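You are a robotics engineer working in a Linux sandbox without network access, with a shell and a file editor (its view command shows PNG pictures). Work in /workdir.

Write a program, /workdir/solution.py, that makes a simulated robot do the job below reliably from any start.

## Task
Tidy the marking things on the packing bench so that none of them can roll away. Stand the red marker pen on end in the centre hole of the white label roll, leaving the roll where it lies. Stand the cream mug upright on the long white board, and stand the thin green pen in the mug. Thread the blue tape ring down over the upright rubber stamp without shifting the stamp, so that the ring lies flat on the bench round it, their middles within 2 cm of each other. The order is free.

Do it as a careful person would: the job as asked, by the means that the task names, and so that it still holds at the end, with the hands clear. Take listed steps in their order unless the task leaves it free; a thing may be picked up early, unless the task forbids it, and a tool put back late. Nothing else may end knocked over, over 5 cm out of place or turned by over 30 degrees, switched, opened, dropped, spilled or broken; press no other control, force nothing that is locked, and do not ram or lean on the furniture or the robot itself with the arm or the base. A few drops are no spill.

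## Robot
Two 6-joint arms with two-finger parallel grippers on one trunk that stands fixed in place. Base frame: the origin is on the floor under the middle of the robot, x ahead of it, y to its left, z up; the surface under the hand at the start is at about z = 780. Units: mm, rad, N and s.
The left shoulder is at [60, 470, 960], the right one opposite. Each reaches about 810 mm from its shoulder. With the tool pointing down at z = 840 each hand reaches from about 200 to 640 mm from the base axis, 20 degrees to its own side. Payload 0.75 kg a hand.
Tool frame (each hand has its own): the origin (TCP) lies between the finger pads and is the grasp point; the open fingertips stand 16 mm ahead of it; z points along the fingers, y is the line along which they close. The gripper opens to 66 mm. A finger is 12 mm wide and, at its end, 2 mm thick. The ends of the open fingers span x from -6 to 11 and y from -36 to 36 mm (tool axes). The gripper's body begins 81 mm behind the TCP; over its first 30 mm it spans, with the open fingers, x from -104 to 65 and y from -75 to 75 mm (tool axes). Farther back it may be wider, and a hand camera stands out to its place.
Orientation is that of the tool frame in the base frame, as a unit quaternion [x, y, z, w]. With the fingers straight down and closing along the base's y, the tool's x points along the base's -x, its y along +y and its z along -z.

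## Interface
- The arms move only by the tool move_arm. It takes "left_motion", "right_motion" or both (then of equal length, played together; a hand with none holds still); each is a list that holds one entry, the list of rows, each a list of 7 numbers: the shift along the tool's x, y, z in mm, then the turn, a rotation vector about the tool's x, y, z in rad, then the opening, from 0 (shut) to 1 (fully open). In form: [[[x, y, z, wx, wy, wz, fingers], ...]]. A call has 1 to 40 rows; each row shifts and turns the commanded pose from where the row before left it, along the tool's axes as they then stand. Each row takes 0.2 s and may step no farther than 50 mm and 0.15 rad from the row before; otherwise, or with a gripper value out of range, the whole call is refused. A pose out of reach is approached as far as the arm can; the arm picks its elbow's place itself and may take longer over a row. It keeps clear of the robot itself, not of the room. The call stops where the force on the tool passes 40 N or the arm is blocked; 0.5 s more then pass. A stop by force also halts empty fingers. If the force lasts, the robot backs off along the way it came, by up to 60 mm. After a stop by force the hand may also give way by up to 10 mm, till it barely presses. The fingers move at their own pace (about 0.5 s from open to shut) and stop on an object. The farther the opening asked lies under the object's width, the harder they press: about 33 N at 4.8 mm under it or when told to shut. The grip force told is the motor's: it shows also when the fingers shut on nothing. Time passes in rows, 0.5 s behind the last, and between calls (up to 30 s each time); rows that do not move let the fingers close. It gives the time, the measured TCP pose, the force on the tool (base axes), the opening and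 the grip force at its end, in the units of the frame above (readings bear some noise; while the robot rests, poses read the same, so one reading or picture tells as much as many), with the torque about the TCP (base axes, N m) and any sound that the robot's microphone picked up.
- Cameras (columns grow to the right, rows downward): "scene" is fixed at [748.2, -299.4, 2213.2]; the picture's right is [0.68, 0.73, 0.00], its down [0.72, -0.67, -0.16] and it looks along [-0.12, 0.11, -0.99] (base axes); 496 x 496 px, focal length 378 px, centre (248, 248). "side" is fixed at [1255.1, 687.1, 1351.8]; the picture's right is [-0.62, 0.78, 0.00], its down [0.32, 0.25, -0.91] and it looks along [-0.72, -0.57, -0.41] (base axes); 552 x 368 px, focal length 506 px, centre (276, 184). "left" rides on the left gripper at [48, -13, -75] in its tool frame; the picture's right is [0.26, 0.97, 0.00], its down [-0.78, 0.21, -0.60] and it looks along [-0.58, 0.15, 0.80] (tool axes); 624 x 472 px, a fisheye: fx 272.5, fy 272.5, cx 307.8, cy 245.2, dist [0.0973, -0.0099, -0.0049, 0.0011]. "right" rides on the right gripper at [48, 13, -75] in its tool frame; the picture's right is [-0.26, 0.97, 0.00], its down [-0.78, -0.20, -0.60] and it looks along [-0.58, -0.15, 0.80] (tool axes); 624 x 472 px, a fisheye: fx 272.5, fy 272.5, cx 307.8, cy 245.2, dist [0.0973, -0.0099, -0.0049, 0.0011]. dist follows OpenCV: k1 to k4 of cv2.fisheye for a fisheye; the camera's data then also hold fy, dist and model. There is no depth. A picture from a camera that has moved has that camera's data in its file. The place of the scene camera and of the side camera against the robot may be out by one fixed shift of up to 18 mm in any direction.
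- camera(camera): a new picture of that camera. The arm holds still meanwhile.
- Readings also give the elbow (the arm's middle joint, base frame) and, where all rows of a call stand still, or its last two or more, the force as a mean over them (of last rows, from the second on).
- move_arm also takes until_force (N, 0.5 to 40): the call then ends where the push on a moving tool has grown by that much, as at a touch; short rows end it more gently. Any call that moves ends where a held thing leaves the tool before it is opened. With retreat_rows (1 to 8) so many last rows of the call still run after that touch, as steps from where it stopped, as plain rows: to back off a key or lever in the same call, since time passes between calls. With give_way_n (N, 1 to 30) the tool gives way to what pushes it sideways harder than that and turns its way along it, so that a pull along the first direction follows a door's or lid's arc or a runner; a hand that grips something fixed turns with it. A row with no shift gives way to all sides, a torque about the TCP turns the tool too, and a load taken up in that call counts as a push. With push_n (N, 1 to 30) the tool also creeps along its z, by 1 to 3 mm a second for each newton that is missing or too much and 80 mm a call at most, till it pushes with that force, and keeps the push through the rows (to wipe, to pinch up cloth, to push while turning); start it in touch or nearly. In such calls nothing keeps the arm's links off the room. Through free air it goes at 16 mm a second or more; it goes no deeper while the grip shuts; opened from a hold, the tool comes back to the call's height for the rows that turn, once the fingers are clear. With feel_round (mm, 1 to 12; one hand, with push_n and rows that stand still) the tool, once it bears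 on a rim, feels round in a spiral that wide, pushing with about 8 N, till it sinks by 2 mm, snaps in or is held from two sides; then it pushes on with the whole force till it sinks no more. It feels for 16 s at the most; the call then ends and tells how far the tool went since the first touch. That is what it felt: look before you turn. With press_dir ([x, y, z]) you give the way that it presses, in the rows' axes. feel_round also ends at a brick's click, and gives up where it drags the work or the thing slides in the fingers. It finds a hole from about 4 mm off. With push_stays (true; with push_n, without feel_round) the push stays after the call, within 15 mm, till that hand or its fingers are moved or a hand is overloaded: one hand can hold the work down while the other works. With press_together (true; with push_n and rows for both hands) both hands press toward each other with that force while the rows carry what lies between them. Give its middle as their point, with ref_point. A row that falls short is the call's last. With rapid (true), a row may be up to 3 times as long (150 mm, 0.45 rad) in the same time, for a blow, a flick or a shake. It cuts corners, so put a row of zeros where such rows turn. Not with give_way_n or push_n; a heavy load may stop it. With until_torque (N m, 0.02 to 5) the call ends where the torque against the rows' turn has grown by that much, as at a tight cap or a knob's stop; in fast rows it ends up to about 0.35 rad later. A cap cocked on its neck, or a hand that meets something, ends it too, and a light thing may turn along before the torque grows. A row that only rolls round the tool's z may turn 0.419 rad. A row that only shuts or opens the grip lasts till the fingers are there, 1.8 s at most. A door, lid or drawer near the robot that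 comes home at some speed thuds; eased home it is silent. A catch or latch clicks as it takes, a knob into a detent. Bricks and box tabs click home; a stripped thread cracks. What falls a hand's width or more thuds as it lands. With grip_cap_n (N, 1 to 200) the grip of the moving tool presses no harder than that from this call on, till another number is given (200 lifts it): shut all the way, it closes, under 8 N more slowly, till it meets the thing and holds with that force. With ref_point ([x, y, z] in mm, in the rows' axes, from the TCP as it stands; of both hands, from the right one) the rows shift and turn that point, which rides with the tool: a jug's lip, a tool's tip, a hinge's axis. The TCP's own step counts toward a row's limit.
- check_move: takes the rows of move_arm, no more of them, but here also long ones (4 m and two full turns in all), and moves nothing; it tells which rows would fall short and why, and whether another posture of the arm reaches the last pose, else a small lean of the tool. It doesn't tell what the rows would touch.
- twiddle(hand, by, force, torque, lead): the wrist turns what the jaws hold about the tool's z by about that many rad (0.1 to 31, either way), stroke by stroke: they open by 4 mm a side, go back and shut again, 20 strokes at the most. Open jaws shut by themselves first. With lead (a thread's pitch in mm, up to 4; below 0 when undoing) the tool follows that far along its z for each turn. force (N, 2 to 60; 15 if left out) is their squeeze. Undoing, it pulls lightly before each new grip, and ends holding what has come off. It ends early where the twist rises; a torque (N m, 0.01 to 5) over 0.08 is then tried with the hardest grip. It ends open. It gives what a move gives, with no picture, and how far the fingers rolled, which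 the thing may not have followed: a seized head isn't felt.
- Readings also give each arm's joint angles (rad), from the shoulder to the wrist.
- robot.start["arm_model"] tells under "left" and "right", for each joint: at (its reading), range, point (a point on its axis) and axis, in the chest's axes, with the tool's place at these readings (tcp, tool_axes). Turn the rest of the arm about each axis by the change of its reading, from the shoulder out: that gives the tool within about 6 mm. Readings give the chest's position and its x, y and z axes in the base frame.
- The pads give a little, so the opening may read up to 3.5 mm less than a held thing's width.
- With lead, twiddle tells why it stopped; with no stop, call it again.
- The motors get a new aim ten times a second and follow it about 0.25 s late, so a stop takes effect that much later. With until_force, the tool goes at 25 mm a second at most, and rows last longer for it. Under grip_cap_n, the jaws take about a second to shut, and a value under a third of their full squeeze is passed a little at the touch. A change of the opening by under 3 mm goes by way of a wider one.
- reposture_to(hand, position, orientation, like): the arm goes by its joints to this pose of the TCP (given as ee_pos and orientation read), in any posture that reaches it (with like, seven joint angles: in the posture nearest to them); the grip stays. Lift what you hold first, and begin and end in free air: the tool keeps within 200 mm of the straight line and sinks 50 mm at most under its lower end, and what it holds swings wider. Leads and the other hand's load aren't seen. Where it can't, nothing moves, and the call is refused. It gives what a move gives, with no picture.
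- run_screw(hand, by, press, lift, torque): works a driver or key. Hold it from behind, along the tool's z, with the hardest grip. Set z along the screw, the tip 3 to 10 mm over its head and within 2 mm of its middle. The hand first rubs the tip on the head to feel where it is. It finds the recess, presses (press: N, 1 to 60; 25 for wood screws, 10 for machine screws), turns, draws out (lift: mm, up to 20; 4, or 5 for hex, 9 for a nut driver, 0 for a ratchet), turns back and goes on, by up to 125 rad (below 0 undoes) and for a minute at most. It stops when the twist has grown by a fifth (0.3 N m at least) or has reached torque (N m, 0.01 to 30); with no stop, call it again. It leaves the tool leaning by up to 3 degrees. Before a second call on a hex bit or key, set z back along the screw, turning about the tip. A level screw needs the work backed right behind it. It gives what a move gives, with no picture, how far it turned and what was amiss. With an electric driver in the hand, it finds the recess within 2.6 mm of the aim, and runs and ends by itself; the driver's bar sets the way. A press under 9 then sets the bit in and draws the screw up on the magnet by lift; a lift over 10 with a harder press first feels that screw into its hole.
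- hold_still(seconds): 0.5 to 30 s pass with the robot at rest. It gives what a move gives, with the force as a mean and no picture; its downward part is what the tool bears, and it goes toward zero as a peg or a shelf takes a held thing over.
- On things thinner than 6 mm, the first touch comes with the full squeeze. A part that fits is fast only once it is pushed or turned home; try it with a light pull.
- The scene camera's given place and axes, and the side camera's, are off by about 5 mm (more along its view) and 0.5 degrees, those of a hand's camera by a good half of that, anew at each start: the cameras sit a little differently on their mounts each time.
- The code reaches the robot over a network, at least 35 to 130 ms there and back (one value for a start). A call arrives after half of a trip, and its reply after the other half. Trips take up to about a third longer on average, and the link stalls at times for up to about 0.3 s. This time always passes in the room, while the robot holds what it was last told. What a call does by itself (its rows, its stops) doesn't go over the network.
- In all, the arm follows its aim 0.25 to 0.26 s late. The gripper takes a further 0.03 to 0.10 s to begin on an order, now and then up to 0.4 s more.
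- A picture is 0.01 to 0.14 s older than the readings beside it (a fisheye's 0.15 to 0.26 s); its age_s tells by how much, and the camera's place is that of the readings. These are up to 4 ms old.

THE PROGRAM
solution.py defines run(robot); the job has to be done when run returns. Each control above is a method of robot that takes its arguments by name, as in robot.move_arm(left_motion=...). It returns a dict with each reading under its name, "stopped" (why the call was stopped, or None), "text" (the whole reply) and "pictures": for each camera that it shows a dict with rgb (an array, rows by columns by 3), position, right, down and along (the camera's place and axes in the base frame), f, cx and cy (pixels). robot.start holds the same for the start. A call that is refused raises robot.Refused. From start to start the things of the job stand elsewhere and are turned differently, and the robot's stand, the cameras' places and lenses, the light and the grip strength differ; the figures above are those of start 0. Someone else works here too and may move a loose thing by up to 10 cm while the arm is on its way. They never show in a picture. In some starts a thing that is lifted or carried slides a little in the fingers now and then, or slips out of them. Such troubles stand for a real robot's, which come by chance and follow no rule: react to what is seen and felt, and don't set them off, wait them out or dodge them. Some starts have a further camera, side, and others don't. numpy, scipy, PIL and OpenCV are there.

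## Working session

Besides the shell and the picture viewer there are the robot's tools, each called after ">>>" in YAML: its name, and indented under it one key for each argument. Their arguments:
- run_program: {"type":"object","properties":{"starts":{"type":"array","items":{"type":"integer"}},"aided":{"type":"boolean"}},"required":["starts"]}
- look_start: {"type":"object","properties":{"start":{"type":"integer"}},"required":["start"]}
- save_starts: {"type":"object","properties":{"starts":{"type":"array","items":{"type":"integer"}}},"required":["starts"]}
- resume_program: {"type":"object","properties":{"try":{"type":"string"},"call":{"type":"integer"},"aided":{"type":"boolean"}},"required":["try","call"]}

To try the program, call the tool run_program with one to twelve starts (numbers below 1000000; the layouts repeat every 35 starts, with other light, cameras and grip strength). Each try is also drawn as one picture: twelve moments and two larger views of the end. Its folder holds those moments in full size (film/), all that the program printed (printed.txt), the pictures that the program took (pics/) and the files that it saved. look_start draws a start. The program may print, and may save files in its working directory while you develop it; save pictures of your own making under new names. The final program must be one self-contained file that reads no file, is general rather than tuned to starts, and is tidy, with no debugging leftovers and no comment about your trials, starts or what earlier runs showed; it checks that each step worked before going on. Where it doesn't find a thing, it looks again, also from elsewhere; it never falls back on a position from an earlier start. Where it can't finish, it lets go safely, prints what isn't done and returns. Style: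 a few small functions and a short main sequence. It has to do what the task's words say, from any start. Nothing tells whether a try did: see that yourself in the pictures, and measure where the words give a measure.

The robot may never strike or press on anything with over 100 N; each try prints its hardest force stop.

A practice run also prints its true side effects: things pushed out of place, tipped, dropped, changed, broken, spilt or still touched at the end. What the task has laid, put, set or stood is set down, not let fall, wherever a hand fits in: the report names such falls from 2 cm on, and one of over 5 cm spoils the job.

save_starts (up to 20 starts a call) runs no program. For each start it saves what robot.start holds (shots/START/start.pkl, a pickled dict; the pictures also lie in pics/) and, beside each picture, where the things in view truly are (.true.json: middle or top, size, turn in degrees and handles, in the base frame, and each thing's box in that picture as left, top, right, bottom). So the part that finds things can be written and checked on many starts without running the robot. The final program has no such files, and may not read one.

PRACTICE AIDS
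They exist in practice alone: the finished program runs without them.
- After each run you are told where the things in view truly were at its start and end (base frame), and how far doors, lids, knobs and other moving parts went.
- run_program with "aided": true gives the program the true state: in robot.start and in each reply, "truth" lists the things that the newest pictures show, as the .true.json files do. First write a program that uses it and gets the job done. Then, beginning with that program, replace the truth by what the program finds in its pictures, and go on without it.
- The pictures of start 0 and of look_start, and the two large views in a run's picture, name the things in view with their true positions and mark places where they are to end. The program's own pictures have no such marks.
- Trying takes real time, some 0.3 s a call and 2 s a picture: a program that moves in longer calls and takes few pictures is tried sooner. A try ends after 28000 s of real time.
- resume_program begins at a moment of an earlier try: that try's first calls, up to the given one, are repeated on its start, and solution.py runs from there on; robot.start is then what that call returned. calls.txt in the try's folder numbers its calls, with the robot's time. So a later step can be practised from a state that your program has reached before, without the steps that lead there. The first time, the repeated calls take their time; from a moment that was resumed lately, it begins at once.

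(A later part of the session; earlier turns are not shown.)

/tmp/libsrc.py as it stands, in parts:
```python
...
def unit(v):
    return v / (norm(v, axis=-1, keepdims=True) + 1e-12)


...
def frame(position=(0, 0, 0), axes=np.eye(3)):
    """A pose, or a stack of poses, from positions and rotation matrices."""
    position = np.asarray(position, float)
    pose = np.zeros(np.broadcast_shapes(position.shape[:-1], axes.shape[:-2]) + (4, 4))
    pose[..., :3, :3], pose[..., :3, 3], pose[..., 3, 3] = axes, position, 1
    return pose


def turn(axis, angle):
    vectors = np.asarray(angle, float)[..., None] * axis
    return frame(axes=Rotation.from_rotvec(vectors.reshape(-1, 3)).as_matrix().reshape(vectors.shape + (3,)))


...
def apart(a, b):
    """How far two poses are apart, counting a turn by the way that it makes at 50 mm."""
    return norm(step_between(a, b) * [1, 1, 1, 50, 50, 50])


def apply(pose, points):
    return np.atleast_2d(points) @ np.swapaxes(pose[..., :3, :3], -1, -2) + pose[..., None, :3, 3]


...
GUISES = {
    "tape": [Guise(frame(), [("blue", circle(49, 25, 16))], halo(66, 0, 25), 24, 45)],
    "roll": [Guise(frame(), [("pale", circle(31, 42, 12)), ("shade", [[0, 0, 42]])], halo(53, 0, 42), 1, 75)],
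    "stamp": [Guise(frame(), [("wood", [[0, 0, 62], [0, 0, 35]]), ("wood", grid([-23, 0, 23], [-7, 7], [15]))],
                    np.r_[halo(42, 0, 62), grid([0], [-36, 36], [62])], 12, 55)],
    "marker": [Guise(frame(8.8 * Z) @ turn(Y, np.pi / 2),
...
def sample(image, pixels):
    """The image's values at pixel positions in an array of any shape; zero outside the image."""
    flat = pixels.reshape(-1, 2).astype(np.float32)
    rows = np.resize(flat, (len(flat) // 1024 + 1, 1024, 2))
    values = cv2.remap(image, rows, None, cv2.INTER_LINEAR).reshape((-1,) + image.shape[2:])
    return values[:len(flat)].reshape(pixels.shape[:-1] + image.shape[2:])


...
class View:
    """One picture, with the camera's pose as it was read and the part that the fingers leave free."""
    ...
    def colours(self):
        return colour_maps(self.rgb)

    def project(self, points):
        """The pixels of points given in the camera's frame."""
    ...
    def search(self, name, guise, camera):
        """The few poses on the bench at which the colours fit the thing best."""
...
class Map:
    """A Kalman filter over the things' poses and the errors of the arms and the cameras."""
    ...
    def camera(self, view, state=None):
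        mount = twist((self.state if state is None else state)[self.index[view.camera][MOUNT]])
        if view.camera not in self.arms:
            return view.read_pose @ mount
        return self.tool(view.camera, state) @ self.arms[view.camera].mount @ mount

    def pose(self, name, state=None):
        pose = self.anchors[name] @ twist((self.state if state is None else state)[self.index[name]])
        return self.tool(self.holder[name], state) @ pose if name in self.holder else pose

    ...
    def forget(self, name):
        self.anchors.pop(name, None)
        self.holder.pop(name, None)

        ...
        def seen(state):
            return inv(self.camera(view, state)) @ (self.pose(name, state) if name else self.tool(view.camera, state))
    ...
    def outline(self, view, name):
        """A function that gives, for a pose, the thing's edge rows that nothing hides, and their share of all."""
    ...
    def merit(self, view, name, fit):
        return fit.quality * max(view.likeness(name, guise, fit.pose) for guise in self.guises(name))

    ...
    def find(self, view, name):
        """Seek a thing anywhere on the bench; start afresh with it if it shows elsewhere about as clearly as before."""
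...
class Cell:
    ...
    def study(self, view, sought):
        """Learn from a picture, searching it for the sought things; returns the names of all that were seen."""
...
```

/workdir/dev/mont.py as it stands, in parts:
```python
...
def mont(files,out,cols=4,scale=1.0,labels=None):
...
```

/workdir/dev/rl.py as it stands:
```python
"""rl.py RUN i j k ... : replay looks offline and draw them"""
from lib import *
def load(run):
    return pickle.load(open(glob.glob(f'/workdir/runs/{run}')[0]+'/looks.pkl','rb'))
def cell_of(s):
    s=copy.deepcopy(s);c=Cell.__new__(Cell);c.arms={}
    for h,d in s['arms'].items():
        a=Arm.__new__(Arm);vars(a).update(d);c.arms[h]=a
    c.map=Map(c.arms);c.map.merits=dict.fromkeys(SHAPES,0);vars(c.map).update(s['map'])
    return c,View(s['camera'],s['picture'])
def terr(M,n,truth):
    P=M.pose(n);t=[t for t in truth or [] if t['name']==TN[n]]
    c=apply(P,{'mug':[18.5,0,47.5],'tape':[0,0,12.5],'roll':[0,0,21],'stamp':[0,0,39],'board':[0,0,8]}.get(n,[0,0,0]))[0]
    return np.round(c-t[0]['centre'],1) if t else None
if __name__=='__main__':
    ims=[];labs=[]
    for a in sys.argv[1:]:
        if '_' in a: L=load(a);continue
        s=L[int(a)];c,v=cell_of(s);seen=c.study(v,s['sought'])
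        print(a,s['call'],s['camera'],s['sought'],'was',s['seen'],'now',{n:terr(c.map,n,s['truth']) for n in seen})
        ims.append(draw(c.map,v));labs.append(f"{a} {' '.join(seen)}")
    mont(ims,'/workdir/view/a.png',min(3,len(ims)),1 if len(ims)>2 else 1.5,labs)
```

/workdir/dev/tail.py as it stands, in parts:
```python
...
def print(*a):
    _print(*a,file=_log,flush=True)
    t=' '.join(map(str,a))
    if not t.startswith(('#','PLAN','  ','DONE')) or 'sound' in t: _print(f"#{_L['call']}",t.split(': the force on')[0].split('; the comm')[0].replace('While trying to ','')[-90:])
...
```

```bash
cd /workdir; python3 dev/log.py 048_start34 | cut -c1-220 | head -90
```

```text
#0 LOOK0 scene ['tape', 'roll', 'stamp', 'marker', 'mug', 'board', 'pen'] fNone mug q0.94 [-78.9 -36.2 12.5] tilt 0/79|board q1.0 [-9. -26.6 -1.] tilt 0/0
#0 LOOK1 left ['tape', 'roll', 'stamp', 'marker', 'mug', 'board', 'pen'] f1.0 mug q0.95 [-80.5 -20.8 12.5] tilt 0/79|board q0.93 [-11.5 -11.9 -1.] tilt 0/0MISSED ['stamp']
#0 LOOK2 right ['tape', 'roll', 'stamp', 'marker', 'mug', 'board', 'pen'] f1.0 board q0.95 [-10.4 -3.4 -1.] tilt 0/0MISSED ['roll', 'mug']
#1 l _run_module_as_main/_run_code/<module>/_run p[570,314,1044] F[-10,2,-4] w=65.9 
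#2 r _run_module_as_main/_run_code/<module>/_run p[279,-571,1039] F[0,0,0] w=65.9 
#3 LOOK3 left ['mug'] f0.98 board q0.9 [-5.5 -5. -1.] tilt 0/0 MISSED ['mug']
#4 LOOK4 scene ['mug'] fNone mug q0.74 [-64.8 -222.3 53.3] tilt 8/79|board q0.98 [-5.5 -4.8 -1.] tilt 0/0
#5 l prepare/prepare/insp/travel p[390,82,1082] F[-12,18,-11] w=65.9 
#6 LOOK5 left ['mug'] f0.78 MISSED ['mug']
#7 LOOK6 left ['mug'] f0.8 MISSED ['mug']
#8 LOOK7 scene ['mug'] fNone mug q0.72 [-64.4 -225.8 51.5] tilt 8/79|board q0.98 [-6.1 -3.9 -1.] tilt 0/0
#9 l prepare/prepare/insp/travel p[385,89,1092] F[13,-20,10] w=65.9 
#10 LOOK8 left ['mug'] f0.75 board q0.7 [-5.9 -3.8 -1.] tilt 0/0MISSED ['mug']
#11 LOOK9 left ['mug'] f0.73 board q0.77 [-4.9 -4. -1.] tilt 0/0MISSED ['mug']
#12 LOOK10 scene ['mug'] fNone mug q0.74 [-64.1 -225.7 51.5] tilt 8/79|board q0.98 [-5.1 -3.9 -1.] tilt 0/0
#13 l prepare/prepare/insp/travel p[388,88,1085] F[-12,19,-11] w=65.9 
#14 LOOK11 left ['mug'] f0.75 board q0.7 [-4.6 -3.9 -1.] tilt 0/0MISSED ['mug']
#15 LOOK12 left ['mug'] f0.73 board q0.77 [-4.2 -3.9 -0.9] tilt 0/0MISSED ['mug']
#16 LOOK13 scene ['mug'] fNone mug q0.72 [-64.1 -225.7 51.5] tilt 8/79|board q0.99 [-4.4 -3.8 -0.9] tilt 0/0
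PLAN left board 0.6 lean -24 [-0.74 0.56 1.31 -0.36 1.02 0.8] grip [-36. 0. 89.] -> [626. 230. 885.] -30 [-0.32 0.7 1.18 -0.33 0.82 0.67] 0.0s
PLAN none right board 0.9s
#17 l pick/approach/travel p[432,70,990] F[4,-4,7] w=35.9 
#18 LOOK14 left [] f1.0 
#19 l pick/approach/move p[429,56,979] F[-16,15,-4] w=35.9  miss [0.6 1.3 -1.1]
#20 l prepare/prepare/insp/travel p[384,86,1092] F[0,0,-9] w=35.9 
#21 LOOK15 left ['mug'] f0.93 board q0.74 [-3.7 -4.3 -0.9] tilt 0/0MISSED ['mug']
#22 LOOK16 left ['mug'] f0.93 board q0.74 [-3.5 -4.3 -0.9] tilt 0/0MISSED ['mug']
#23 LOOK17 scene ['mug'] fNone mug q0.72 [-63.2 -228.2 51.2] tilt 8/79|board q0.98 [-3.6 -4.2 -0.9] tilt 0/0
#24 l prepare/prepare/insp/travel p[388,86,1092] F[-2,2,1] w=35.9 
#25 LOOK18 left ['mug'] f0.97 board q0.72 [-3.5 -4.3 -0.9] tilt 0/0MISSED ['mug']
#26 LOOK19 left ['mug'] f0.95 board q0.77 [-3.4 -4.3 -0.9] tilt 0/0MISSED ['mug']
#27 LOOK20 scene ['mug'] fNone mug q0.73 [-63.2 -228.3 51.3] tilt 8/79|board q0.98 [-3.5 -4.1 -0.9] tilt 0/0
#28 l prepare/prepare/insp/travel p[386,88,1086] F[-12,18,-12] w=35.9 
#29 LOOK21 left ['mug'] f0.95 board q0.69 [-3.5 -4.1 -0.9] tilt 0/0MISSED ['mug']
#30 LOOK22 left ['mug'] f0.95 board q0.69 [-3.3 -4.1 -0.9] tilt 0/0MISSED ['mug']
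#31 LOOK23 scene ['mug'] fNone mug q0.74 [-63.7 -225.2 51.4] tilt 8/79|board q0.98 [-3.5 -4.1 -0.9] tilt 0/0
PLAN left board 0.59 lean -23 [-0.76 0.55 1.32 -0.32 0.98 0.69] grip [-36. 0. 89.] -> [627. 229. 886.] -30 [-0.33 0.71 1.17 -0.33 0.82 0.66] 0.0s
PLAN none right board 0.8s
#32 l pick/approach/travel p[433,68,991] F[3,-4,7] w=35.9 
#33 LOOK24 left [] f1.0 board q0.98 [-3.2 -4.1 -0.9] tilt 0/0 
#34 l pick/approach/move p[430,54,978] F[-15,16,-4] w=35.9  miss [1.6 2.8 -2.4]
#35 l prepare/prepare/insp/travel p[385,84,1094] F[0,1,-9] w=35.9 
#36 LOOK25 left ['mug'] f0.93 board q0.77 [-3.2 -4.1 -0.9] tilt 0/0MISSED ['mug']
#37 LOOK26 left ['mug'] f0.92 mug q0.6 [0. -37.4 10.3] tilt 24/79
#38 l prepare/prepare/insp/travel p[501,274,1062] F[3,-3,6] w=35.9 
#39 LOOK27 left ['mug'] f0.95 board q0.93 [-2.8 -4.3 -0.8] tilt 0/0MISSED ['mug']
#40 LOOK28 left ['mug'] f0.97 board q0.93 [-2.8 -4.4 -0.8] tilt 0/0MISSED ['mug']
#41 LOOK29 scene ['mug'] fNone mug q0.74 [-62.6 -226.2 55.4] tilt 8/79|board q0.98 [-3. -4.5 -0.8] tilt 0/0
#42 l prepare/prepare/insp/travel p[391,86,1088] F[-10,15,-10] w=35.9 
#43 LOOK30 left ['mug'] f0.95 board q0.74 [-2.9 -4.5 -0.8] tilt 0/0MISSED ['mug']
#44 LOOK31 left ['mug'] f0.95 board q0.74 [-2.9 -4.4 -0.8] tilt 0/0MISSED ['mug']
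#45 LOOK32 scene ['mug'] fNone mug q0.71 [-63.4 -225.5 51.5] tilt 8/79|board q0.98 [-3. -4.4 -0.8] tilt 0/0
PLAN left board 0.59 lean -23 [-0.76 0.55 1.32 -0.32 0.98 0.7] grip [-36. 0. 89.] -> [627. 229. 886.] -30 [-0.33 0.71 1.16 -0.33 0.83 0.66] 0.0s
PLAN none right board 0.5s
#46 l pick/approach/travel p[430,68,993] F[5,-4,7] w=35.9 
#47 LOOK33 left [] f1.0 board q0.96 [-2.9 -4.3 -0.8] tilt 0/0 
#48 l pick/approach/move p[431,53,980] F[-16,17,-6] w=35.9  miss [2.7 1.7 0.2]
#49 l prepare/prepare/insp/travel p[384,86,1093] F[0,1,-9] w=35.9 
#50 LOOK34 left ['mug'] f0.92 board q0.74 [-2.8 -4.4 -0.8] tilt 0/0MISSED ['mug']
#51 LOOK35 left ['mug'] f0.92 mug q0.6 [0.5 -37. 9.] tilt 24/79
#52 l prepare/prepare/insp/travel p[501,273,1057] F[-10,4,-2] w=35.9 
#53 LOOK36 left ['mug'] f0.98 board q0.93 [-2.7 -4.5 -0.7] tilt 0/0MISSED ['mug']
#54 LOOK37 left ['mug'] f0.98 board q0.93 [-2.7 -4.6 -0.7] tilt 0/0MISSED ['mug']
#55 LOOK38 scene ['mug'] fNone mug q0.73 [-62.6 -226.3 55.6] tilt 8/79|board q0.99 [-2.9 -4.6 -0.7] tilt 0/0
#56 l prepare/prepare/insp/travel p[391,87,1097] F[2,-2,-6] w=35.9 
#57 LOOK39 left ['mug'] f0.93 board q0.76 [-2.8 -4.6 -0.7] tilt 0/0MISSED ['mug']
#58 LOOK40 left ['mug'] f0.95 board q0.76 [-2.7 -4.6 -0.7] tilt 0/0MISSED ['mug']
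#59 LOOK41 scene ['mug'] fNone mug q0.74 [-63.3 -225.6 51.5] tilt 8/79|board q0.99 [-2.8 -4.6 -0.7] tilt 0/0
PLAN left board 0.59 lean -23 [-0.76 0.55 1.32 -0.32 0.98 0.7] grip [-36. 0. 89.] -> [627. 229. 886.] -30 [-0.33 0.71 1.16 -0.33 0.83 0.66] 0.0s
PLAN none right board 0.8s
#60 l pick/approach/travel p[430,69,985] F[-6,6,0] w=35.9 
#61 LOOK42 left [] f1.0 board q0.95 [-2.7 -4.6 -0.7] tilt 0/0 
#62 l pick/approach/move p[430,52,980] F[-16,16,-5] w=35.9  miss [1.6 1.1 0.3]
While trying to stand the mug on the board: the hand gets no hold of the mug
DONE? mug False
RESULT mug False
```

```bash
cd /workdir; ls runs | wc -l; for r in runs/*; do f=$r/log.txt; [ -f $f ] || f=$r/printed.txt; [ -f $f ] || continue; if grep -q "mug on the board.*\(left the tool\|slipped\)" $f; then echo -n "$r($(grep -c FORCED $f),$(grep -c 'Not done: stand the mug\|RESULT mug False' $f)) "; fi; done; echo; echo forced; grep -l "FORCED mug" runs/*/log.txt | while read f; do echo $f $(grep "FORCED mug" $f | cut -c1-100) $(grep -c 'Not done: stand the mug' $f); done; cd dev; python3 rl.py 048_start34 3 4 26 27 11 24
```

```text
171
runs/013_start14(0,1) runs/017_start37(0,0) runs/021_start9(0,0) runs/024_start46(0,0) runs/026_start72(0,0) runs/027_start70(0,0) runs/028_start84(0,0) runs/045_start34(0,1) 
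forced
runs/029_start105/log.txt FORCED mug 0.86 [600. 133. 931.] (array([605., 231., 811.]), 88) 1
runs/029_start106/log.txt FORCED mug 0.85 [639. 320. 925.] (array([548., 246., 811.]), 89) 1
runs/029_start107/log.txt FORCED mug 0.54 [569. 193. 913.] (array([469., 191., 827.]), 0) 0
runs/029_start108/log.txt FORCED mug 0.65 [513. 271. 913.] (array([513., 279., 841.]), 27) 1
runs/029_start109/log.txt FORCED mug 0.73 [612. 339. 937.] (array([547., 420., 811.]), 89) 1
runs/029_start110/log.txt FORCED mug 0.89 [658. 262. 912.] (array([671., 295., 845.]), 0) 0
runs/029_start111/log.txt FORCED mug 0.56 [581. 229. 923.] (array([595., 288., 828.]), 2) 0
runs/029_start112/log.txt FORCED mug 0.65 [669. 330. 926.] (array([608., 480., 812.]), 89) 1
3 3 left ['mug'] was {'stamp', 'board', 'roll'} now {'stamp': None, 'board': array([-5.5, -5. , -1. ]), 'roll': array([-6.7, -3.7,  0. ])}
4 4 scene ['mug'] was {'pen', 'mug', 'stamp', 'board', 'roll', 'marker', 'tape'} now {'pen': array([-3.9, -4. ,  0. ]), 'mug': array([ -64.8, -222.3,   53.3]), 'stamp': None, 'board': array([-5.5, -4.8, -1. ]), 'roll': array([-6.4, -3.7,  0. ]), 'marker': array([-6.3, -4.5, -0.2]), 'tape': array([-6.3, -2.3,  0.5])}
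26 37 left ['mug'] was {'pen', 'mug', 'stamp', 'roll', 'marker', 'tape'} now {'pen': array([-3.3, -4.3,  0.2]), 'mug': array([  0. , -37.4,  10.3]), 'stamp': array([-5.5, -3.5,  0. ]), 'roll': array([-5.6, -3.2,  0. ]), 'marker': array([-6.4, -4.1, -0.7]), 'tape': array([-5.4, -3.1,  0.6])}
27 39 left ['mug'] was {'stamp', 'marker', 'pen', 'board'} now {'stamp': None, 'marker': array([-6.1, -3.9, -0.6]), 'pen': array([-3. , -4. ,  0.2]), 'board': array([-2.8, -4.3, -0.8])}
11 14 left ['mug'] was {'pen', 'stamp', 'board', 'roll', 'marker', 'tape'} now {'pen': array([-4.5, -2.4,  0.1]), 'stamp': array([-7.6, -2.3,  0. ]), 'board': array([-4.6, -3.9, -1. ]), 'roll': array([-6.7, -2. ,  0.1]), 'marker': array([-7.1, -2.8, -0.5]), 'tape': array([-7.1, -1.2,  0.5])}
24 33 left [] was {'tape', 'stamp', 'board', 'roll'} now {'board': array([-3.2, -4.1, -0.9]), 'stamp': array([-5.7, -3.3,  0. ]), 'tape': array([-5.6, -2.9,  0.5]), 'roll': array([-5.7, -3. ,  0. ])}
```

View /workdir/view/a.png

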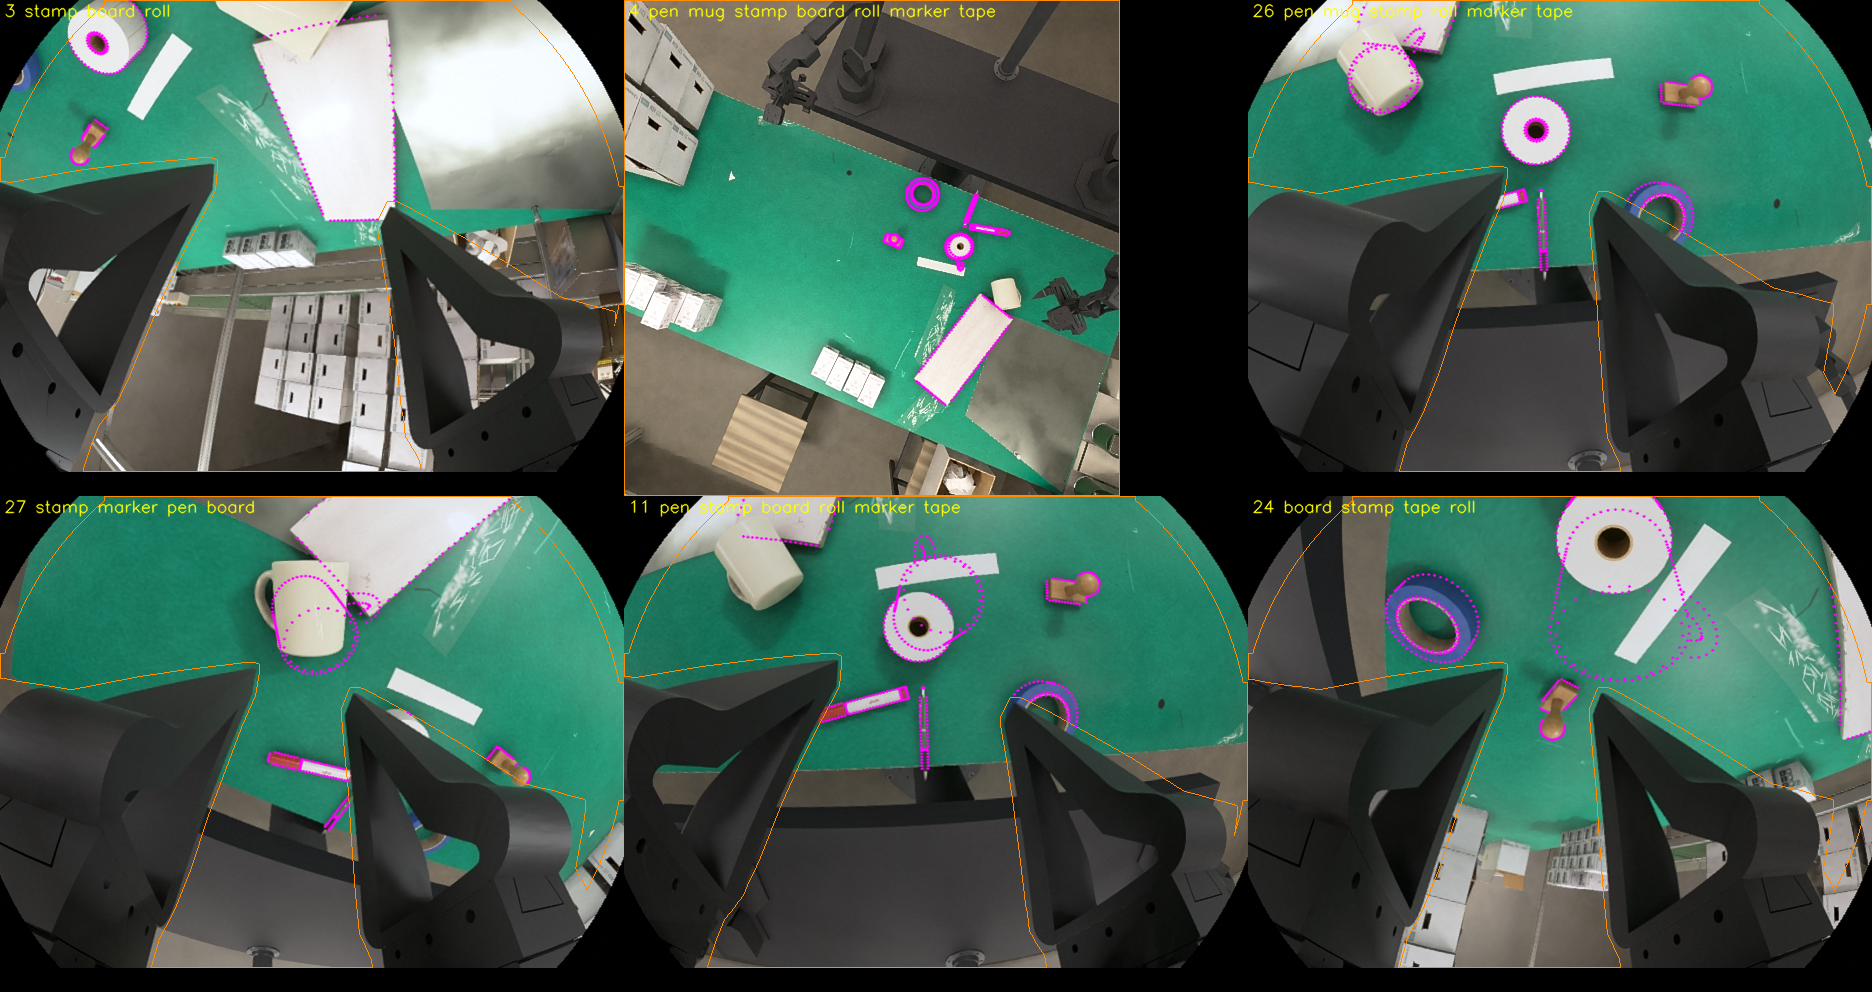

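```bash
cd /workdir/dev; cat > /tmp/e.py <<'EOF'
from rl import *
out=[]
for r in sorted(glob.glob('/workdir/runs/*/log.txt')):
    t=open(r).read()
    import re
    if not (re.search(r'FORCED mug',t) or 'Not done: stand the mug' in t or 'RESULT mug' in t): continue
    run=r.split('/')[-2]
    try: L=load(run)
    except Exception as e: print(run,'no pkl');continue
    k=[]
    for i,s in enumerate(L):
        T=[t for t in s['truth'] or [] if t['name']=='mug']
        if T and T[0].get('tilt',0)>15 and not s['map']['holder'] and s['call']>0:
            s['id']=f'{run}:{i}';k.append((i,s['camera'][0]));out.append(s);last=T[0]
    if k: print(run,len(k),[i for i,c in k if c=='s'][:4],np.round(last['centre']),last['tilt'],last['yaw'],last.keys())
pickle.dump(out,open('/tmp/toppled.pkl','wb'));print(len(out))
EOF
PYTHONPATH=. python3 /tmp/e.py; df -h /workdir /tmp | cat; nproc; cat par.sh
```

```text
Filesystem      Size  Used Avail Use% Mounted on
/dev/vda        252G   12G   70G  15% /
/dev/vda        252G   12G   70G  15% /
2
#!/bin/bash
# par.sh "cmd" items... : split over two processes
c="$1";shift;n=$#;h=$(( (n+1)/2 ))
timeout 570 $c "${@:1:$h}" > /tmp/p1.txt 2>&1 &
timeout 570 $c "${@:$((h+1))}" > /tmp/p2.txt 2>&1; wait; cat /tmp/p1.txt /tmp/p2.txtTraceback (most recent call last):
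  File "/tmp/e.py", line 1, in <module>
    from rl import *
  File "/workdir/dev/rl.py", line 2, in <module>
    from lib import *
  File "/workdir/dev/lib.py", line 5, in <module>
    exec(compile(src,'/tmp/libsrc.py','exec'))
    ~~~~^^^^^^^^^^^^^^^^^^^^^^^^^^^^^^^^^^^^^^
  File "/tmp/libsrc.py", line 12, in <module>
    import cv2
ModuleNotFoundError: No module named 'cv2'
```

```bash
cd /workdir/dev; cat > /tmp/e.py <<'EOF'
from rl import *
S=pickle.load(open('/tmp/toppled.pkl','rb'));done=set();ims=[];labs=[]
for s in S:
    run=s['id'].split(':')[0]
    if s['camera']!='scene' or run in done: continue
    done.add(run);v=View('scene',s['picture']);T=[t for t in s['truth'] if t['name']=='mug'][0];c=np.array(T['centre'])
    # top view, x up, y left
    g=np.arange(-160,160,1.0);P=np.stack(np.broadcast_arrays(c[0]-g[:,None],c[1]-g[None,:],819.),-1)
    im=sample(v.rgb,v.project(apply(inv(v.read_pose),P.reshape(-1,3)))).reshape(320,320,3)
    ims.append(np.ascontiguousarray(im[...,::-1].astype('u1')));labs.append(s['id']+f" t{T['tilt']}");print(s['id'],T)
mont(ims,'/workdir/view/a.png',6,1,labs)
EOF
PYTHONPATH=.:$PYTHONPATH python3 /tmp/e.py; for r in 031_start106 032_start106 033_start106 034_start108 035_start105; do echo $r; cat ../runs/$r/printed.txt | cut -c1-150; done
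```

```text
013_start14:11 {'name': 'mug', 'centre': [486.0, 327.0, 811.0], 'size': [116.0, 78.0, 95.0], 'yaw': -113.0, 'tilt': 89, 'foot_top_z': [749.0, 872.0], 'handles': [[460.0, 286.0, 787.0]]}
029_start105:15 {'name': 'mug', 'centre': [605.0, 231.0, 811.0], 'size': [116.0, 78.0, 95.0], 'yaw': 1.0, 'tilt': 88, 'foot_top_z': [748.0, 874.0], 'handles': [[653.0, 239.0, 787.0]]}
029_start106:11 {'name': 'mug', 'centre': [548.0, 246.0, 811.0], 'size': [116.0, 78.0, 95.0], 'yaw': -64.0, 'tilt': 89, 'foot_top_z': [749.0, 872.0], 'handles': [[563.0, 199.0, 787.0]]}
029_start108:14 {'name': 'mug', 'centre': [513.0, 279.0, 841.0], 'size': [116.0, 78.0, 95.0], 'yaw': -56.0, 'tilt': 27, 'foot_top_z': [770.0, 912.0], 'handles': [[539.0, 236.0, 861.0]]}
029_start109:11 {'name': 'mug', 'centre': [547.0, 420.0, 811.0], 'size': [116.0, 78.0, 95.0], 'yaw': 60.0, 'tilt': 89, 'foot_top_z': [751.0, 871.0], 'handles': [[564.0, 466.0, 788.0]]}
029_start112:11 {'name': 'mug', 'centre': [608.0, 480.0, 812.0], 'size': [116.0, 78.0, 95.0], 'yaw': -149.0, 'tilt': 89, 'foot_top_z': [750.0, 874.0], 'handles': [[563.0, 462.0, 787.0]]}
031_start106:4 {'name': 'mug', 'centre': [548.0, 246.0, 811.0], 'size': [116.0, 78.0, 95.0], 'yaw': -64.0, 'tilt': 89, 'foot_top_z': [749.0, 872.0], 'handles': [[563.0, 199.0, 787.0]]}
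032_start106:0 {'name': 'mug', 'centre': [548.0, 246.0, 811.0], 'size': [116.0, 78.0, 95.0], 'yaw': -64.0, 'tilt': 89, 'foot_top_z': [749.0, 872.0], 'handles': [[563.0, 199.0, 787.0]]}
033_start106:0 {'name': 'mug', 'centre': [548.0, 246.0, 811.0], 'size': [116.0, 78.0, 95.0], 'yaw': -64.0, 'tilt': 89, 'foot_top_z': [749.0, 872.0], 'handles': [[563.0, 199.0, 787.0]]}
034_start108:4 {'name': 'mug', 'centre': [513.0, 279.0, 841.0], 'size': [116.0, 78.0, 95.0], 'yaw': -56.0, 'tilt': 27, 'foot_top_z': [770.0, 912.0], 'handles': [[539.0, 236.0, 861.0]]}
035_start105:4 {'name': 'mug', 'centre': [605.0, 231.0, 811.0], 'size': [116.0, 78.0, 95.0], 'yaw': 1.0, 'tilt': 88, 'foot_top_z': [748.0, 874.0], 'handles': [[653.0, 239.0, 787.0]]}
048_start34:4 {'name': 'mug', 'centre': [538.0, 294.0, 815.0], 'size': [116.0, 78.0, 95.0], 'yaw': 113.0, 'tilt': 79, 'foot_top_z': [742.0, 888.0], 'handles': [[528.0, 339.0, 787.0]]}
031_start106
#32 stand the mug on the board: the left arm stopped in row 4 (left hand)
#43 stand the mug on the board: the left arm stopped in row 4 (left hand)
#66 stand the mug on the board: the left arm stopped in row 4 (left hand)
#67 RESULT mug False
picks  mug mug mug mug mug
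032_start106
#55 stand the mug on the board: the hand gets no hold of the mug
#81 stand the mug on the board: the hand gets no hold of the mug
#105 stand the mug on the board: the hand gets no hold of the mug
#105 RESULT mug False
picks  mug mug mug mug mug mug mug mug mug mug mug mug
033_start106
#51 RESULT mug True
picks  mug
034_start108
#102 RESULT mug True
picks  mug mug mug mug
035_start105
#59 RESULT mug True
picks  mug
```

View /workdir/view/a.png

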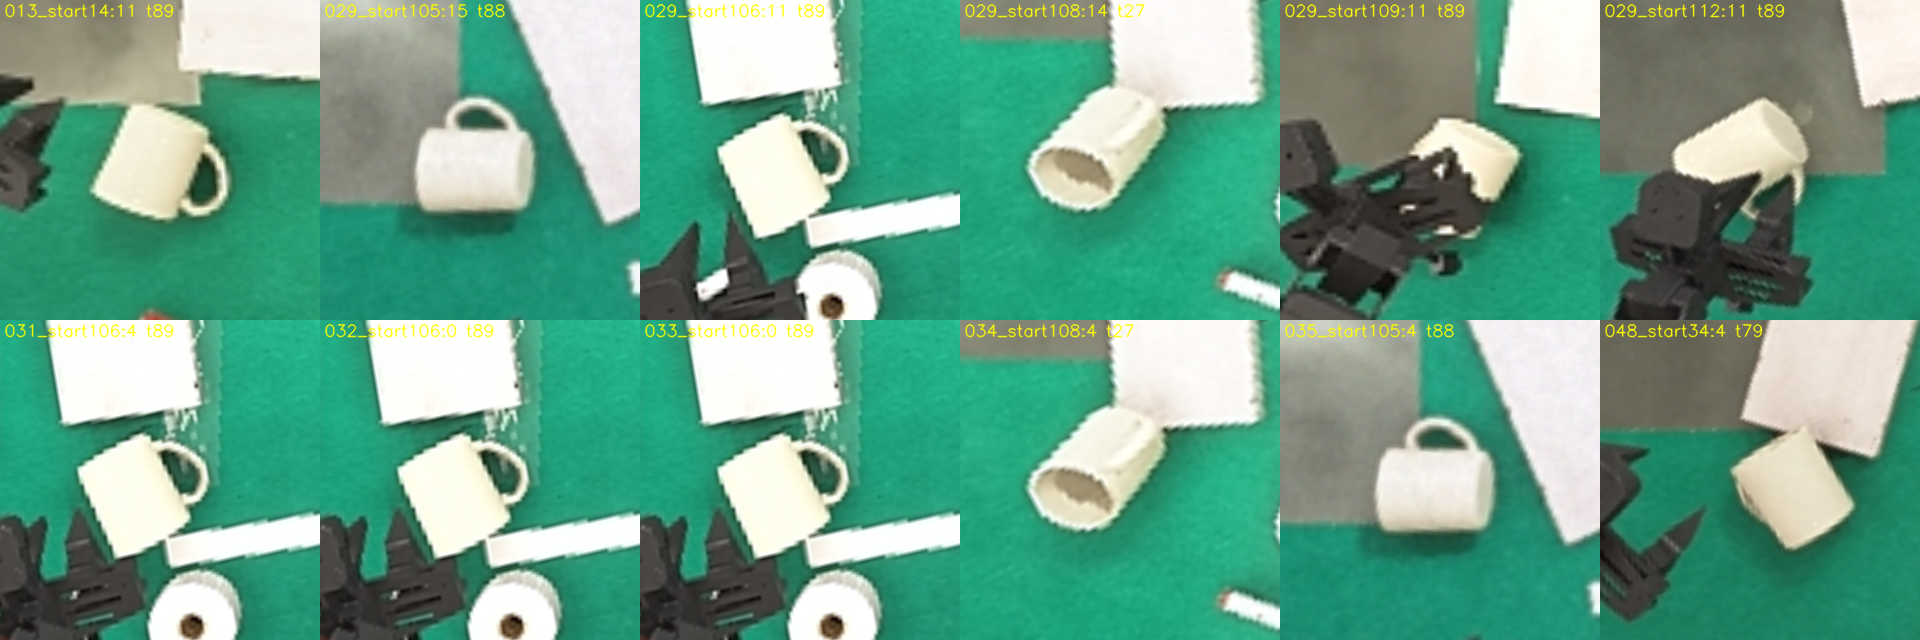

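```bash
cd /workdir/dev; cat > /tmp/e.py <<'EOF'
from rl import *
from scipy.optimize import least_squares
S=pickle.load(open('/tmp/toppled.pkl','rb'));out=[];seen=[]
def truepose(T):
    best=None
    for r in Rotation.random(12,random_state=0).as_rotvec():
        def f(r):
            R=Rotation.from_rotvec(r).as_matrix();y=np.radians(T['yaw'])
            return np.r_[R@[53.5,0,7]-(np.array(T['handles'][0])-T['centre']),60*(R[2,2]-np.cos(np.radians(T['tilt']))),60*(unit(R[:2,0])-[np.cos(y),np.sin(y)])]
        o=least_squares(f,r)
        if best is None or o.cost<best.cost: best=o
    return frame(T['centre'],Rotation.from_rotvec(best.x).as_matrix())@frame([-18.5,0,-47.5]),best.cost
cache={}
for s in S:
    T=[t for t in s['truth'] if t['name']=='mug'][0];k=str(T)
    if k not in cache: cache[k]=truepose(T);print(s['id'],T['tilt'],cache[k][0][:3,2],round(cache[k][1],1))
    s['true']=cache[k][0]
    v=View(s['camera'],s['picture']);key=(s['id'].split('_')[1].split(':')[0],k,s['camera'],np.array(s['arms']['left']['pose']),np.array(s['arms']['right']['pose']))
    if any(a[:3]==key[:3] and apart(a[3],key[3])<40 and apart(a[4],key[4])<40 for a in seen): continue
    seen.append(key)
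    c,v=cell_of(s);c.map.forget('mug');c.map.disturbed={'mug'}
    try: c.study(v,[])
    except Exception as e: print('bad',s['id'],e);continue
    P=inv(c.map.camera(v))@s['true'];s['share']=c.map.outline(v,'mug')(P)[1]
    out.append(s)
pickle.dump(out,open('/tmp/toppled2.pkl','wb'));print(len(out))
import collections;print(collections.Counter((s['id'].split(':')[0],s['camera'][0],s['share']>.5) for s in out))
EOF
PYTHONPATH=.:$PYTHONPATH python3 /tmp/e.py; V=1 python3 t_refind.py mug 048_start34:4,27 013_start14:11
```

```text
013_start14:8 89 [-0.92  0.39  0.02] 0.3
029_start105:12 88 [-0.    1.    0.03] 0.1
029_start106:8 89 [-0.89 -0.45  0.02] 0.4
029_start108:11 27 [-0.45 -0.02  0.89] 0.0
029_start109:8 89 [-0.87  0.5   0.02] 0.5
029_start112:8 89 [-0.52  0.86  0.02] 0.3
031_start106:7 89 [-0.88 -0.47  0.02] 0.9
031_start106:12 89 [-0.88 -0.48  0.02] 0.5
031_start106:16 89 [-0.86 -0.5   0.02] 0.2
031_start106:17 89 [-0.87 -0.49  0.02] 0.2
032_start106:6 89 [-0.95 -0.33  0.02] 0.4
034_start108:33 23 [-0.31 -0.24  0.92] 0.0
034_start108:35 19 [-0.32 -0.01  0.95] 0.1
048_start34:3 79 [0.85 0.48 0.19] 0.8
183
Counter({('029_start106', 's', np.True_): 14, ('013_start14', 's', np.True_): 13, ('029_start105', 's', np.True_): 10, ('029_start108', 's', np.True_): 10, ('029_start109', 's', np.True_): 10, ('029_start112', 's', np.True_): 10, ('034_start108', 'l', np.True_): 10, ('013_start14', 'l', np.False_): 9, ('031_start106', 'l', np.True_): 9, ('029_start105', 'l', np.True_): 6, ('029_start106', 'l', np.True_): 6, ('029_start108', 'l', np.True_): 5, ('032_start106', 'l', np.True_): 5, ('013_start14', 'l', np.True_): 4, ('013_start14', 'r', np.False_): 4, ('013_start14', 'r', np.True_): 4, ('029_start106', 'l', np.False_): 4, ('029_start109', 'l', np.True_): 4, ('029_start109',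 'l', np.False_): 3, ('029_start112', 'l', np.False_): 3, ('029_start112', 'l', np.True_): 3, ('035_start105', 'l', np.True_): 3, ('048_start34', 's', np.True_): 3, ('029_start105', 'r', np.False_): 2, ('029_start105', 'r', np.True_): 2, ('029_start106', 'r', np.False_): 2, ('029_start106', 'r', np.True_): 2, ('029_start108', 'l', np.False_): 2, ('029_start108', 'r', np.False_): 2, ('029_start108', 'r', np.True_): 2, ('029_start109', 'r', np.False_): 2, ('029_start109', 'r', np.True_): 2, ('029_start112', 'r', np.False_): 2, ('029_start112', 'r', np.True_): 2, ('031_start106', 's', np.True_): 2, ('034_start108', 's', np.True_): 2, ('048_start34', 'l', np.False_): 2, ('048_start34', 'l', np.True_): 2, ('029_start105', 'l', np.False_): 1})
048_start34:4 scene 6.0s (array([ -64.8, -222.2,   53.3]), 0.68, 8) 79 ([456,64,869] t8 h-45 q0.75 m0.68) ([774,108,844] t2 h79 q0.48 m0.21!) ([535,258,828] t11 h145 q0.45 m0.21!) ([740,101,839] t13 h-129 q0.65 m0.20) ([539,273,835] t91 h-146 q0.73 m0.38) ([986,-157,819] t90 h-4 q0.70 m0.13) ([997,-42,820] t90 h170 q0.52 m0.25!) ([538,272,832] t91 h33 q0.79 m0.40) ([997,-37,819] t90 h-3 q0.70 m0.38)
048_start34:27 left 2.3s NOT FOUND 79 ([486,-130,845] t4 h-95 q0.54 m0.24!) ([486,-84,827] t10 h93 q0.51 m0.23!) ([541,278,842] t19 h-137 q0.42 m0.20!)
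013_start14:11 scene 6.1s (array([ -54.5, -285.8,   57.1]), 0.64, 7) 89 ([414,38,868] t7 h-82 q0.72 m0.64) ([481,321,827] t0 h30 q0.52 m0.31!) ([479,320,827] t0 h65 q0.51 m0.29!) ([495,339,820] t90 h157 q0.98 m0.54) ([959,-35,819] t90 h176 q0.65 m0.34) ([945,-156,819] t90 h-3 q0.74 m0.14) ([495,340,819] t90 h157 q0.90 m0.41) ([411,54,856] t94 h98 q0.42 m0.22!) ([959,-34,819] t90 h-2 q0.74 m0.38)
```

```bash
cd /workdir/dev; cat > t_top.py <<'EOF'
"""t_top.py filter... : seek the toppled mug afresh"""
from rl import *
S=pickle.load(open('/tmp/toppled2.pkl','rb'));_f=Map.fit;log=[];cnt={}
mid=lambda P:apply(P,[0,0,47])[0]
def d(P,T): return norm(mid(P)-mid(T)),np.degrees(np.arccos(np.clip(P[:3,2]@T[:3,2],-1,1)))
def f(s,view,n,*a):
    r=_f(s,view,n,*a)
    if n=='mug':
        P=s.camera(view)@r.pose;e=d(P,cur['true']);m=s.merit(view,n,r)
        if e[0]<25 and e[1]<25 or r.good and m>.12: log.append(f"({'TRUE ' if e[0]<25 and e[1]<25 else ''}d{e[0]:.0f} a{e[1]:.0f} t{np.degrees(np.arccos(P[2,2])):.0f} q{r.quality:.2f} m{m:.2f}{'' if r.good else '!'})")
    return r
for cur in S:
    s=cur;k=(s['id'].split('start')[1].split(':')[0],s['camera']=='scene')
    if k[0] not in sys.argv[1:] or s['share']<.5: continue
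    if os.environ.get('C') and (os.environ['C']=='s')!=k[1]: continue
    cnt[k]=cnt.get(k,0)+1
    if cnt[k]>(8 if not k[1] else 5) or k[1] and cnt[k]%2==0: continue
    c,v=cell_of(s);c.map.forget('mug');c.map.disturbed={'mug'};c.study(v,[]);Map.fit=f;log.clear();t=time.process_time()
    ok=c.map.find(v,'mug');Map.fit=_f;eye=c.map.camera(v)[:3,3]-mid(s['true'])
    e=d(c.map.pose('mug'),s['true']) if ok else None
    res='none' if not ok else 'OK' if e[0]<15 and e[1]<15 else 'near' if e[0]<50 else 'FALSE'
    print(s['id'][4:].replace('start',s['id'][1:3]+'_'),s['camera'][0],f"{norm(eye):.0f}@{np.degrees(np.arcsin(unit(eye)[2])):.0f} {time.process_time()-t:.0f}s",res,*(log if res!='OK' or os.environ.get('V') else [l for l in log if 'TRUE' in l][:1]))
EOF
./par.sh "python3 t_top.py" 14 105 34 106 109 112
```

```text
13_14:11 s 1538@65 6s FALSE (d318 a93 t7 q0.72 m0.64) (TRUE d3 a1 t90 q0.98 m0.54) (d599 a19 t90 q0.65 m0.34) (d672 a160 t90 q0.74 m0.14) (TRUE d3 a1 t90 q0.90 m0.41) (d598 a159 t90 q0.74 m0.38)
13_14:14 l 388@56 3s none
13_14:15 s 1537@64 6s FALSE (d318 a93 t8 q0.72 m0.64) (TRUE d2 a1 t90 q0.98 m0.54) (d598 a18 t90 q0.65 m0.33) (d672 a160 t90 q0.75 m0.14) (d2 a167 t90 q0.72 m0.33) (d597 a159 t90 q0.75 m0.39)
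13_14:18 l 312@78 3s none
13_14:19 s 1537@64 6s FALSE (d318 a93 t8 q0.72 m0.64) (TRUE d2 a1 t90 q0.98 m0.54) (d598 a18 t90 q0.64 m0.34) (d671 a160 t90 q0.75 m0.14) (TRUE d2 a1 t90 q0.90 m0.41) (d597 a159 t90 q0.74 m0.37)
13_14:24 r 705@27 3s none
13_14:30 r 559@34 3s none
13_14:46 r 717@20 3s none (d17 a89 t0 q0.58 m0.13)
13_14:56 r 645@19 3s none
13_14:57 l 331@47 3s none
13_14:71 l 367@60 2s none
29_105:12 l 343@54 3s none
29_105:15 s 1451@71 5s OK (TRUE d4 a2 t90 q0.97 m0.41)
29_105:16 l 483@36 3s none
29_105:18 l 439@47 3s none
29_105:19 s 1450@71 5s OK (TRUE d3 a2 t90 q0.97 m0.41)
29_105:20 l 470@42 3s none
29_105:22 l 356@59 2s FALSE (d163 a125 t41 q0.75 m0.41)
29_105:23 s 1449@71 5s OK (TRUE d3 a2 t90 q0.97 m0.43)
29_105:24 l 328@61 3s none
29_105:28 r 651@29 4s none (d368 a59 t29 q0.59 m0.13)
29_105:34 r 545@32 2s none (d494 a88 t0 q0.60 m0.16)
48_34:4 s 1380@71 5s FALSE (d237 a77 t8 q0.75 m0.68) (d266 a91 t13 q0.65 m0.20) (d13 a169 t91 q0.73 m0.38) (d622 a35 t90 q0.70 m0.13) (TRUE d11 a13 t91 q0.79 m0.40) (d553 a34 t90 q0.70 m0.38)
48_34:5 l 415@55 2s none
48_34:27 l 318@86 2s none
48_34:29 s 1382@71 6s FALSE (d237 a77 t8 q0.74 m0.70) (d13 a169 t90 q0.76 m0.38) (d623 a35 t90 q0.71 m0.14) (d556 a144 t90 q0.60 m0.33) (TRUE d10 a13 t92 q0.79 m0.39) (d555 a34 t90 q0.70 m0.38)
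29_106:11 s 1355@71 7s OK (TRUE d2 a1 t90 q0.96 m0.52)
29_106:12 l 446@43 4s none
29_106:15 s 1356@71 7s OK (TRUE d2 a1 t90 q0.96 m0.58)
29_106:18 l 336@64 4s none
29_106:19 s 1356@71 7s OK (TRUE d1 a1 t90 q0.97 m0.59)
29_106:20 l 314@65 4s none
29_106:24 r 651@29 4s none
29_106:30 r 527@33 4s none
29_106:44 l 348@65 3s none
29_106:49 l 385@56 3s none
29_106:51 l 461@44 3s none
29_109:8 l 323@60 4s FALSE (d335 a118 t32 q0.66 m0.19)
29_109:9 l 301@53 4s none
29_109:11 s 1565@56 7s FALSE (d354 a101 t17 q0.66 m0.40) (d646 a155 t90 q0.77 m0.41) (d539 a154 t90 q0.66 m0.24) (d539 a152 t90 q0.67 m0.31) (d646 a27 t90 q0.70 m0.35)
29_109:14 l 437@48 4s none
29_109:15 s 1565@56 6s OK (TRUE d11 a1 t90 q0.99 m0.54)
29_109:18 l 321@69 4s none
29_109:19 s 1565@55 7s OK (TRUE d9 a1 t90 q0.98 m0.53)
29_109:24 r 772@24 3s none
29_109:30 r 641@26 3s none (d539 a89 t0 q0.67 m0.14)
29_112:11 s 1544@65 7s FALSE (d415 a96 t7 q0.72 m0.67) (d416 a96 t7 q0.66 m0.40) (d703 a125 t90 q0.68 m0.13) (d704 a54 t90 q0.61 m0.19)
29_112:19 l 513@38 4s none
29_112:20 s 1545@65 6s FALSE (d415 a96 t7 q0.72 m0.67) (d703 a125 t90 q0.71 m0.14) (d704 a54 t90 q0.61 m0.19)
29_112:21 l 462@43 4s none
29_112:23 l 365@55 4s none
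29_112:24 s 1544@65 7s FALSE (d415 a96 t7 q0.72 m0.67) (d703 a125 t90 q0.69 m0.13) (d689 a55 t90 q0.62 m0.19)
29_112:29 r 880@21 3s none
29_112:35 r 749@23 3s none
```

```bash
cd /workdir/dev; cat > /tmp/e.py <<'EOF'
from rl import *
S=pickle.load(open('/tmp/toppled2.pkl','rb'));cnt={};ims=[];labs=[]
for s in S:
    k=(s['id'].split('start')[1].split(':')[0],s['camera'])
    if s['share']<.5 or k[0]=='108' or k[1]=='right': continue
    cnt[k]=cnt.get(k,0)+1
    if cnt[k] not in ((2,) if k[1]=='scene' else (1,2,3)): continue
    c,v=cell_of(s);c.map.forget('mug');c.study(v,[]);P=inv(c.map.camera(v))@s['true']
    r,g,b=np.moveaxis(v.rgb,2,0);top=np.maximum.reduce([r,g,b])+20;teal=((g+b)/2-r)/top
    green=((teal>.15)&(b<g+5)&(b>.55*g))+1e-4;light=np.average(g,weights=green)
    G=GUISES['mug'][2];eye=inv(P)[:3,3];F=P@turn(Z,np.arctan2(eye[1],eye[0]))
    i=sample(v.rgb,v.project(apply(P,G.colours[0][1][:17])))[:,0]/light;o=sample(v.rgb,v.project(apply(F,G.border)))[:,0]/light
    print(s['id'],k[1][0],'in',np.percentile(i,[10,50,90]),'out',np.sort(o)[::-2])
    p=v.project(apply(P,[0,0,47]))[0];h=int(130*v.picture['f']/norm(P[:3,3]))
    ims.append(cv2.resize(cv2.getRectSubPix(v.picture['rgb'][...,::-1].copy(),(2*h,2*h),tuple(map(float,p))),(230,230),interpolation=cv2.INTER_CUBIC));labs.append(s['id'][9:])
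mont(ims,'/workdir/view/a.png',8,1,labs)
EOF
PYTHONPATH=.:$PYTHONPATH python3 /tmp/e.py
```

```text
013_start14:13 s in [1.34 1.47 1.5 ] out [1.14 0.45 0.32 0.28 0.26 0.18]
013_start14:14 l in [1.07 1.51 1.63] out [1.7  1.69 0.57 0.48 0.37 0.21]
013_start14:18 l in [1.35 1.56 1.59] out [1.25 1.17 0.53 0.37 0.29 0.26]
013_start14:57 l in [0.36 1.28 1.64] out [1.67 1.14 0.5  0.46 0.36 0.22]
029_start105:12 l in [1.11 1.33 1.46] out [1.48 1.47 0.85 0.58 0.41 0.12]
029_start105:16 l in [0.91 1.33 1.52] out [1.09 0.84 0.71 0.43 0.31 0.13]
029_start105:17 s in [1.3  1.53 1.6 ] out [1.16 0.84 0.32 0.25 0.21 0.19]
029_start105:18 l in [1.07 1.45 1.6 ] out [1.61 1.03 0.5  0.47 0.42 0.17]
029_start106:12 l in [0.92 1.54 1.56] out [1.56 1.3  0.8  0.66 0.56 0.54]
029_start106:13 s in [1.55 1.56 1.56] out [1.55 0.37 0.31 0.23 0.21 0.21]
029_start106:18 l in [1.52 1.53 1.53] out [1.53 0.86 0.48 0.44 0.3  0.25]
029_start106:20 l in [0.92 1.56 1.57] out [1.58 1.25 0.46 0.41 0.35 0.  ]
029_start109:8 l in [1.06 1.33 1.33] out [1.2  0.79 0.34 0.21 0.18 0.  ]
029_start109:9 l in [1.29 1.38 1.41] out [1.42 1.18 0.4  0.24 0.17 0.  ]
029_start109:13 s in [0.78 1.45 1.51] out [0.76 0.73 0.6  0.44 0.25 0.21]
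029_start109:14 l in [1.04 1.38 1.47] out [1.48 1.47 1.39 0.5  0.3  0.19]
029_start112:13 s in [1.3  1.5  1.64] out [1.42 0.76 0.75 0.72 0.26 0.17]
029_start112:19 l in [0.92 1.36 1.5 ] out [1.54 1.15 0.78 0.73 0.46 0.1 ]
029_start112:21 l in [0.77 1.26 1.53] out [1.58 1.17 1.01 0.71 0.29 0.1 ]
029_start112:23 l in [1.05 1.4  1.49] out [1.55 1.55 1.53 1.49 0.32 0.14]
048_start34:5 l in [1.14 1.67 1.69] out [1.69 1.64 0.3  0.26 0.18 0.14]
048_start34:7 s in [0.9  1.49 1.58] out [1.53 1.05 0.23 0.22 0.21 0.2 ]
048_start34:27 l in [1.19 1.54 1.65] out [1.63 1.54 0.8  0.29 0.22 0.2 ]
```

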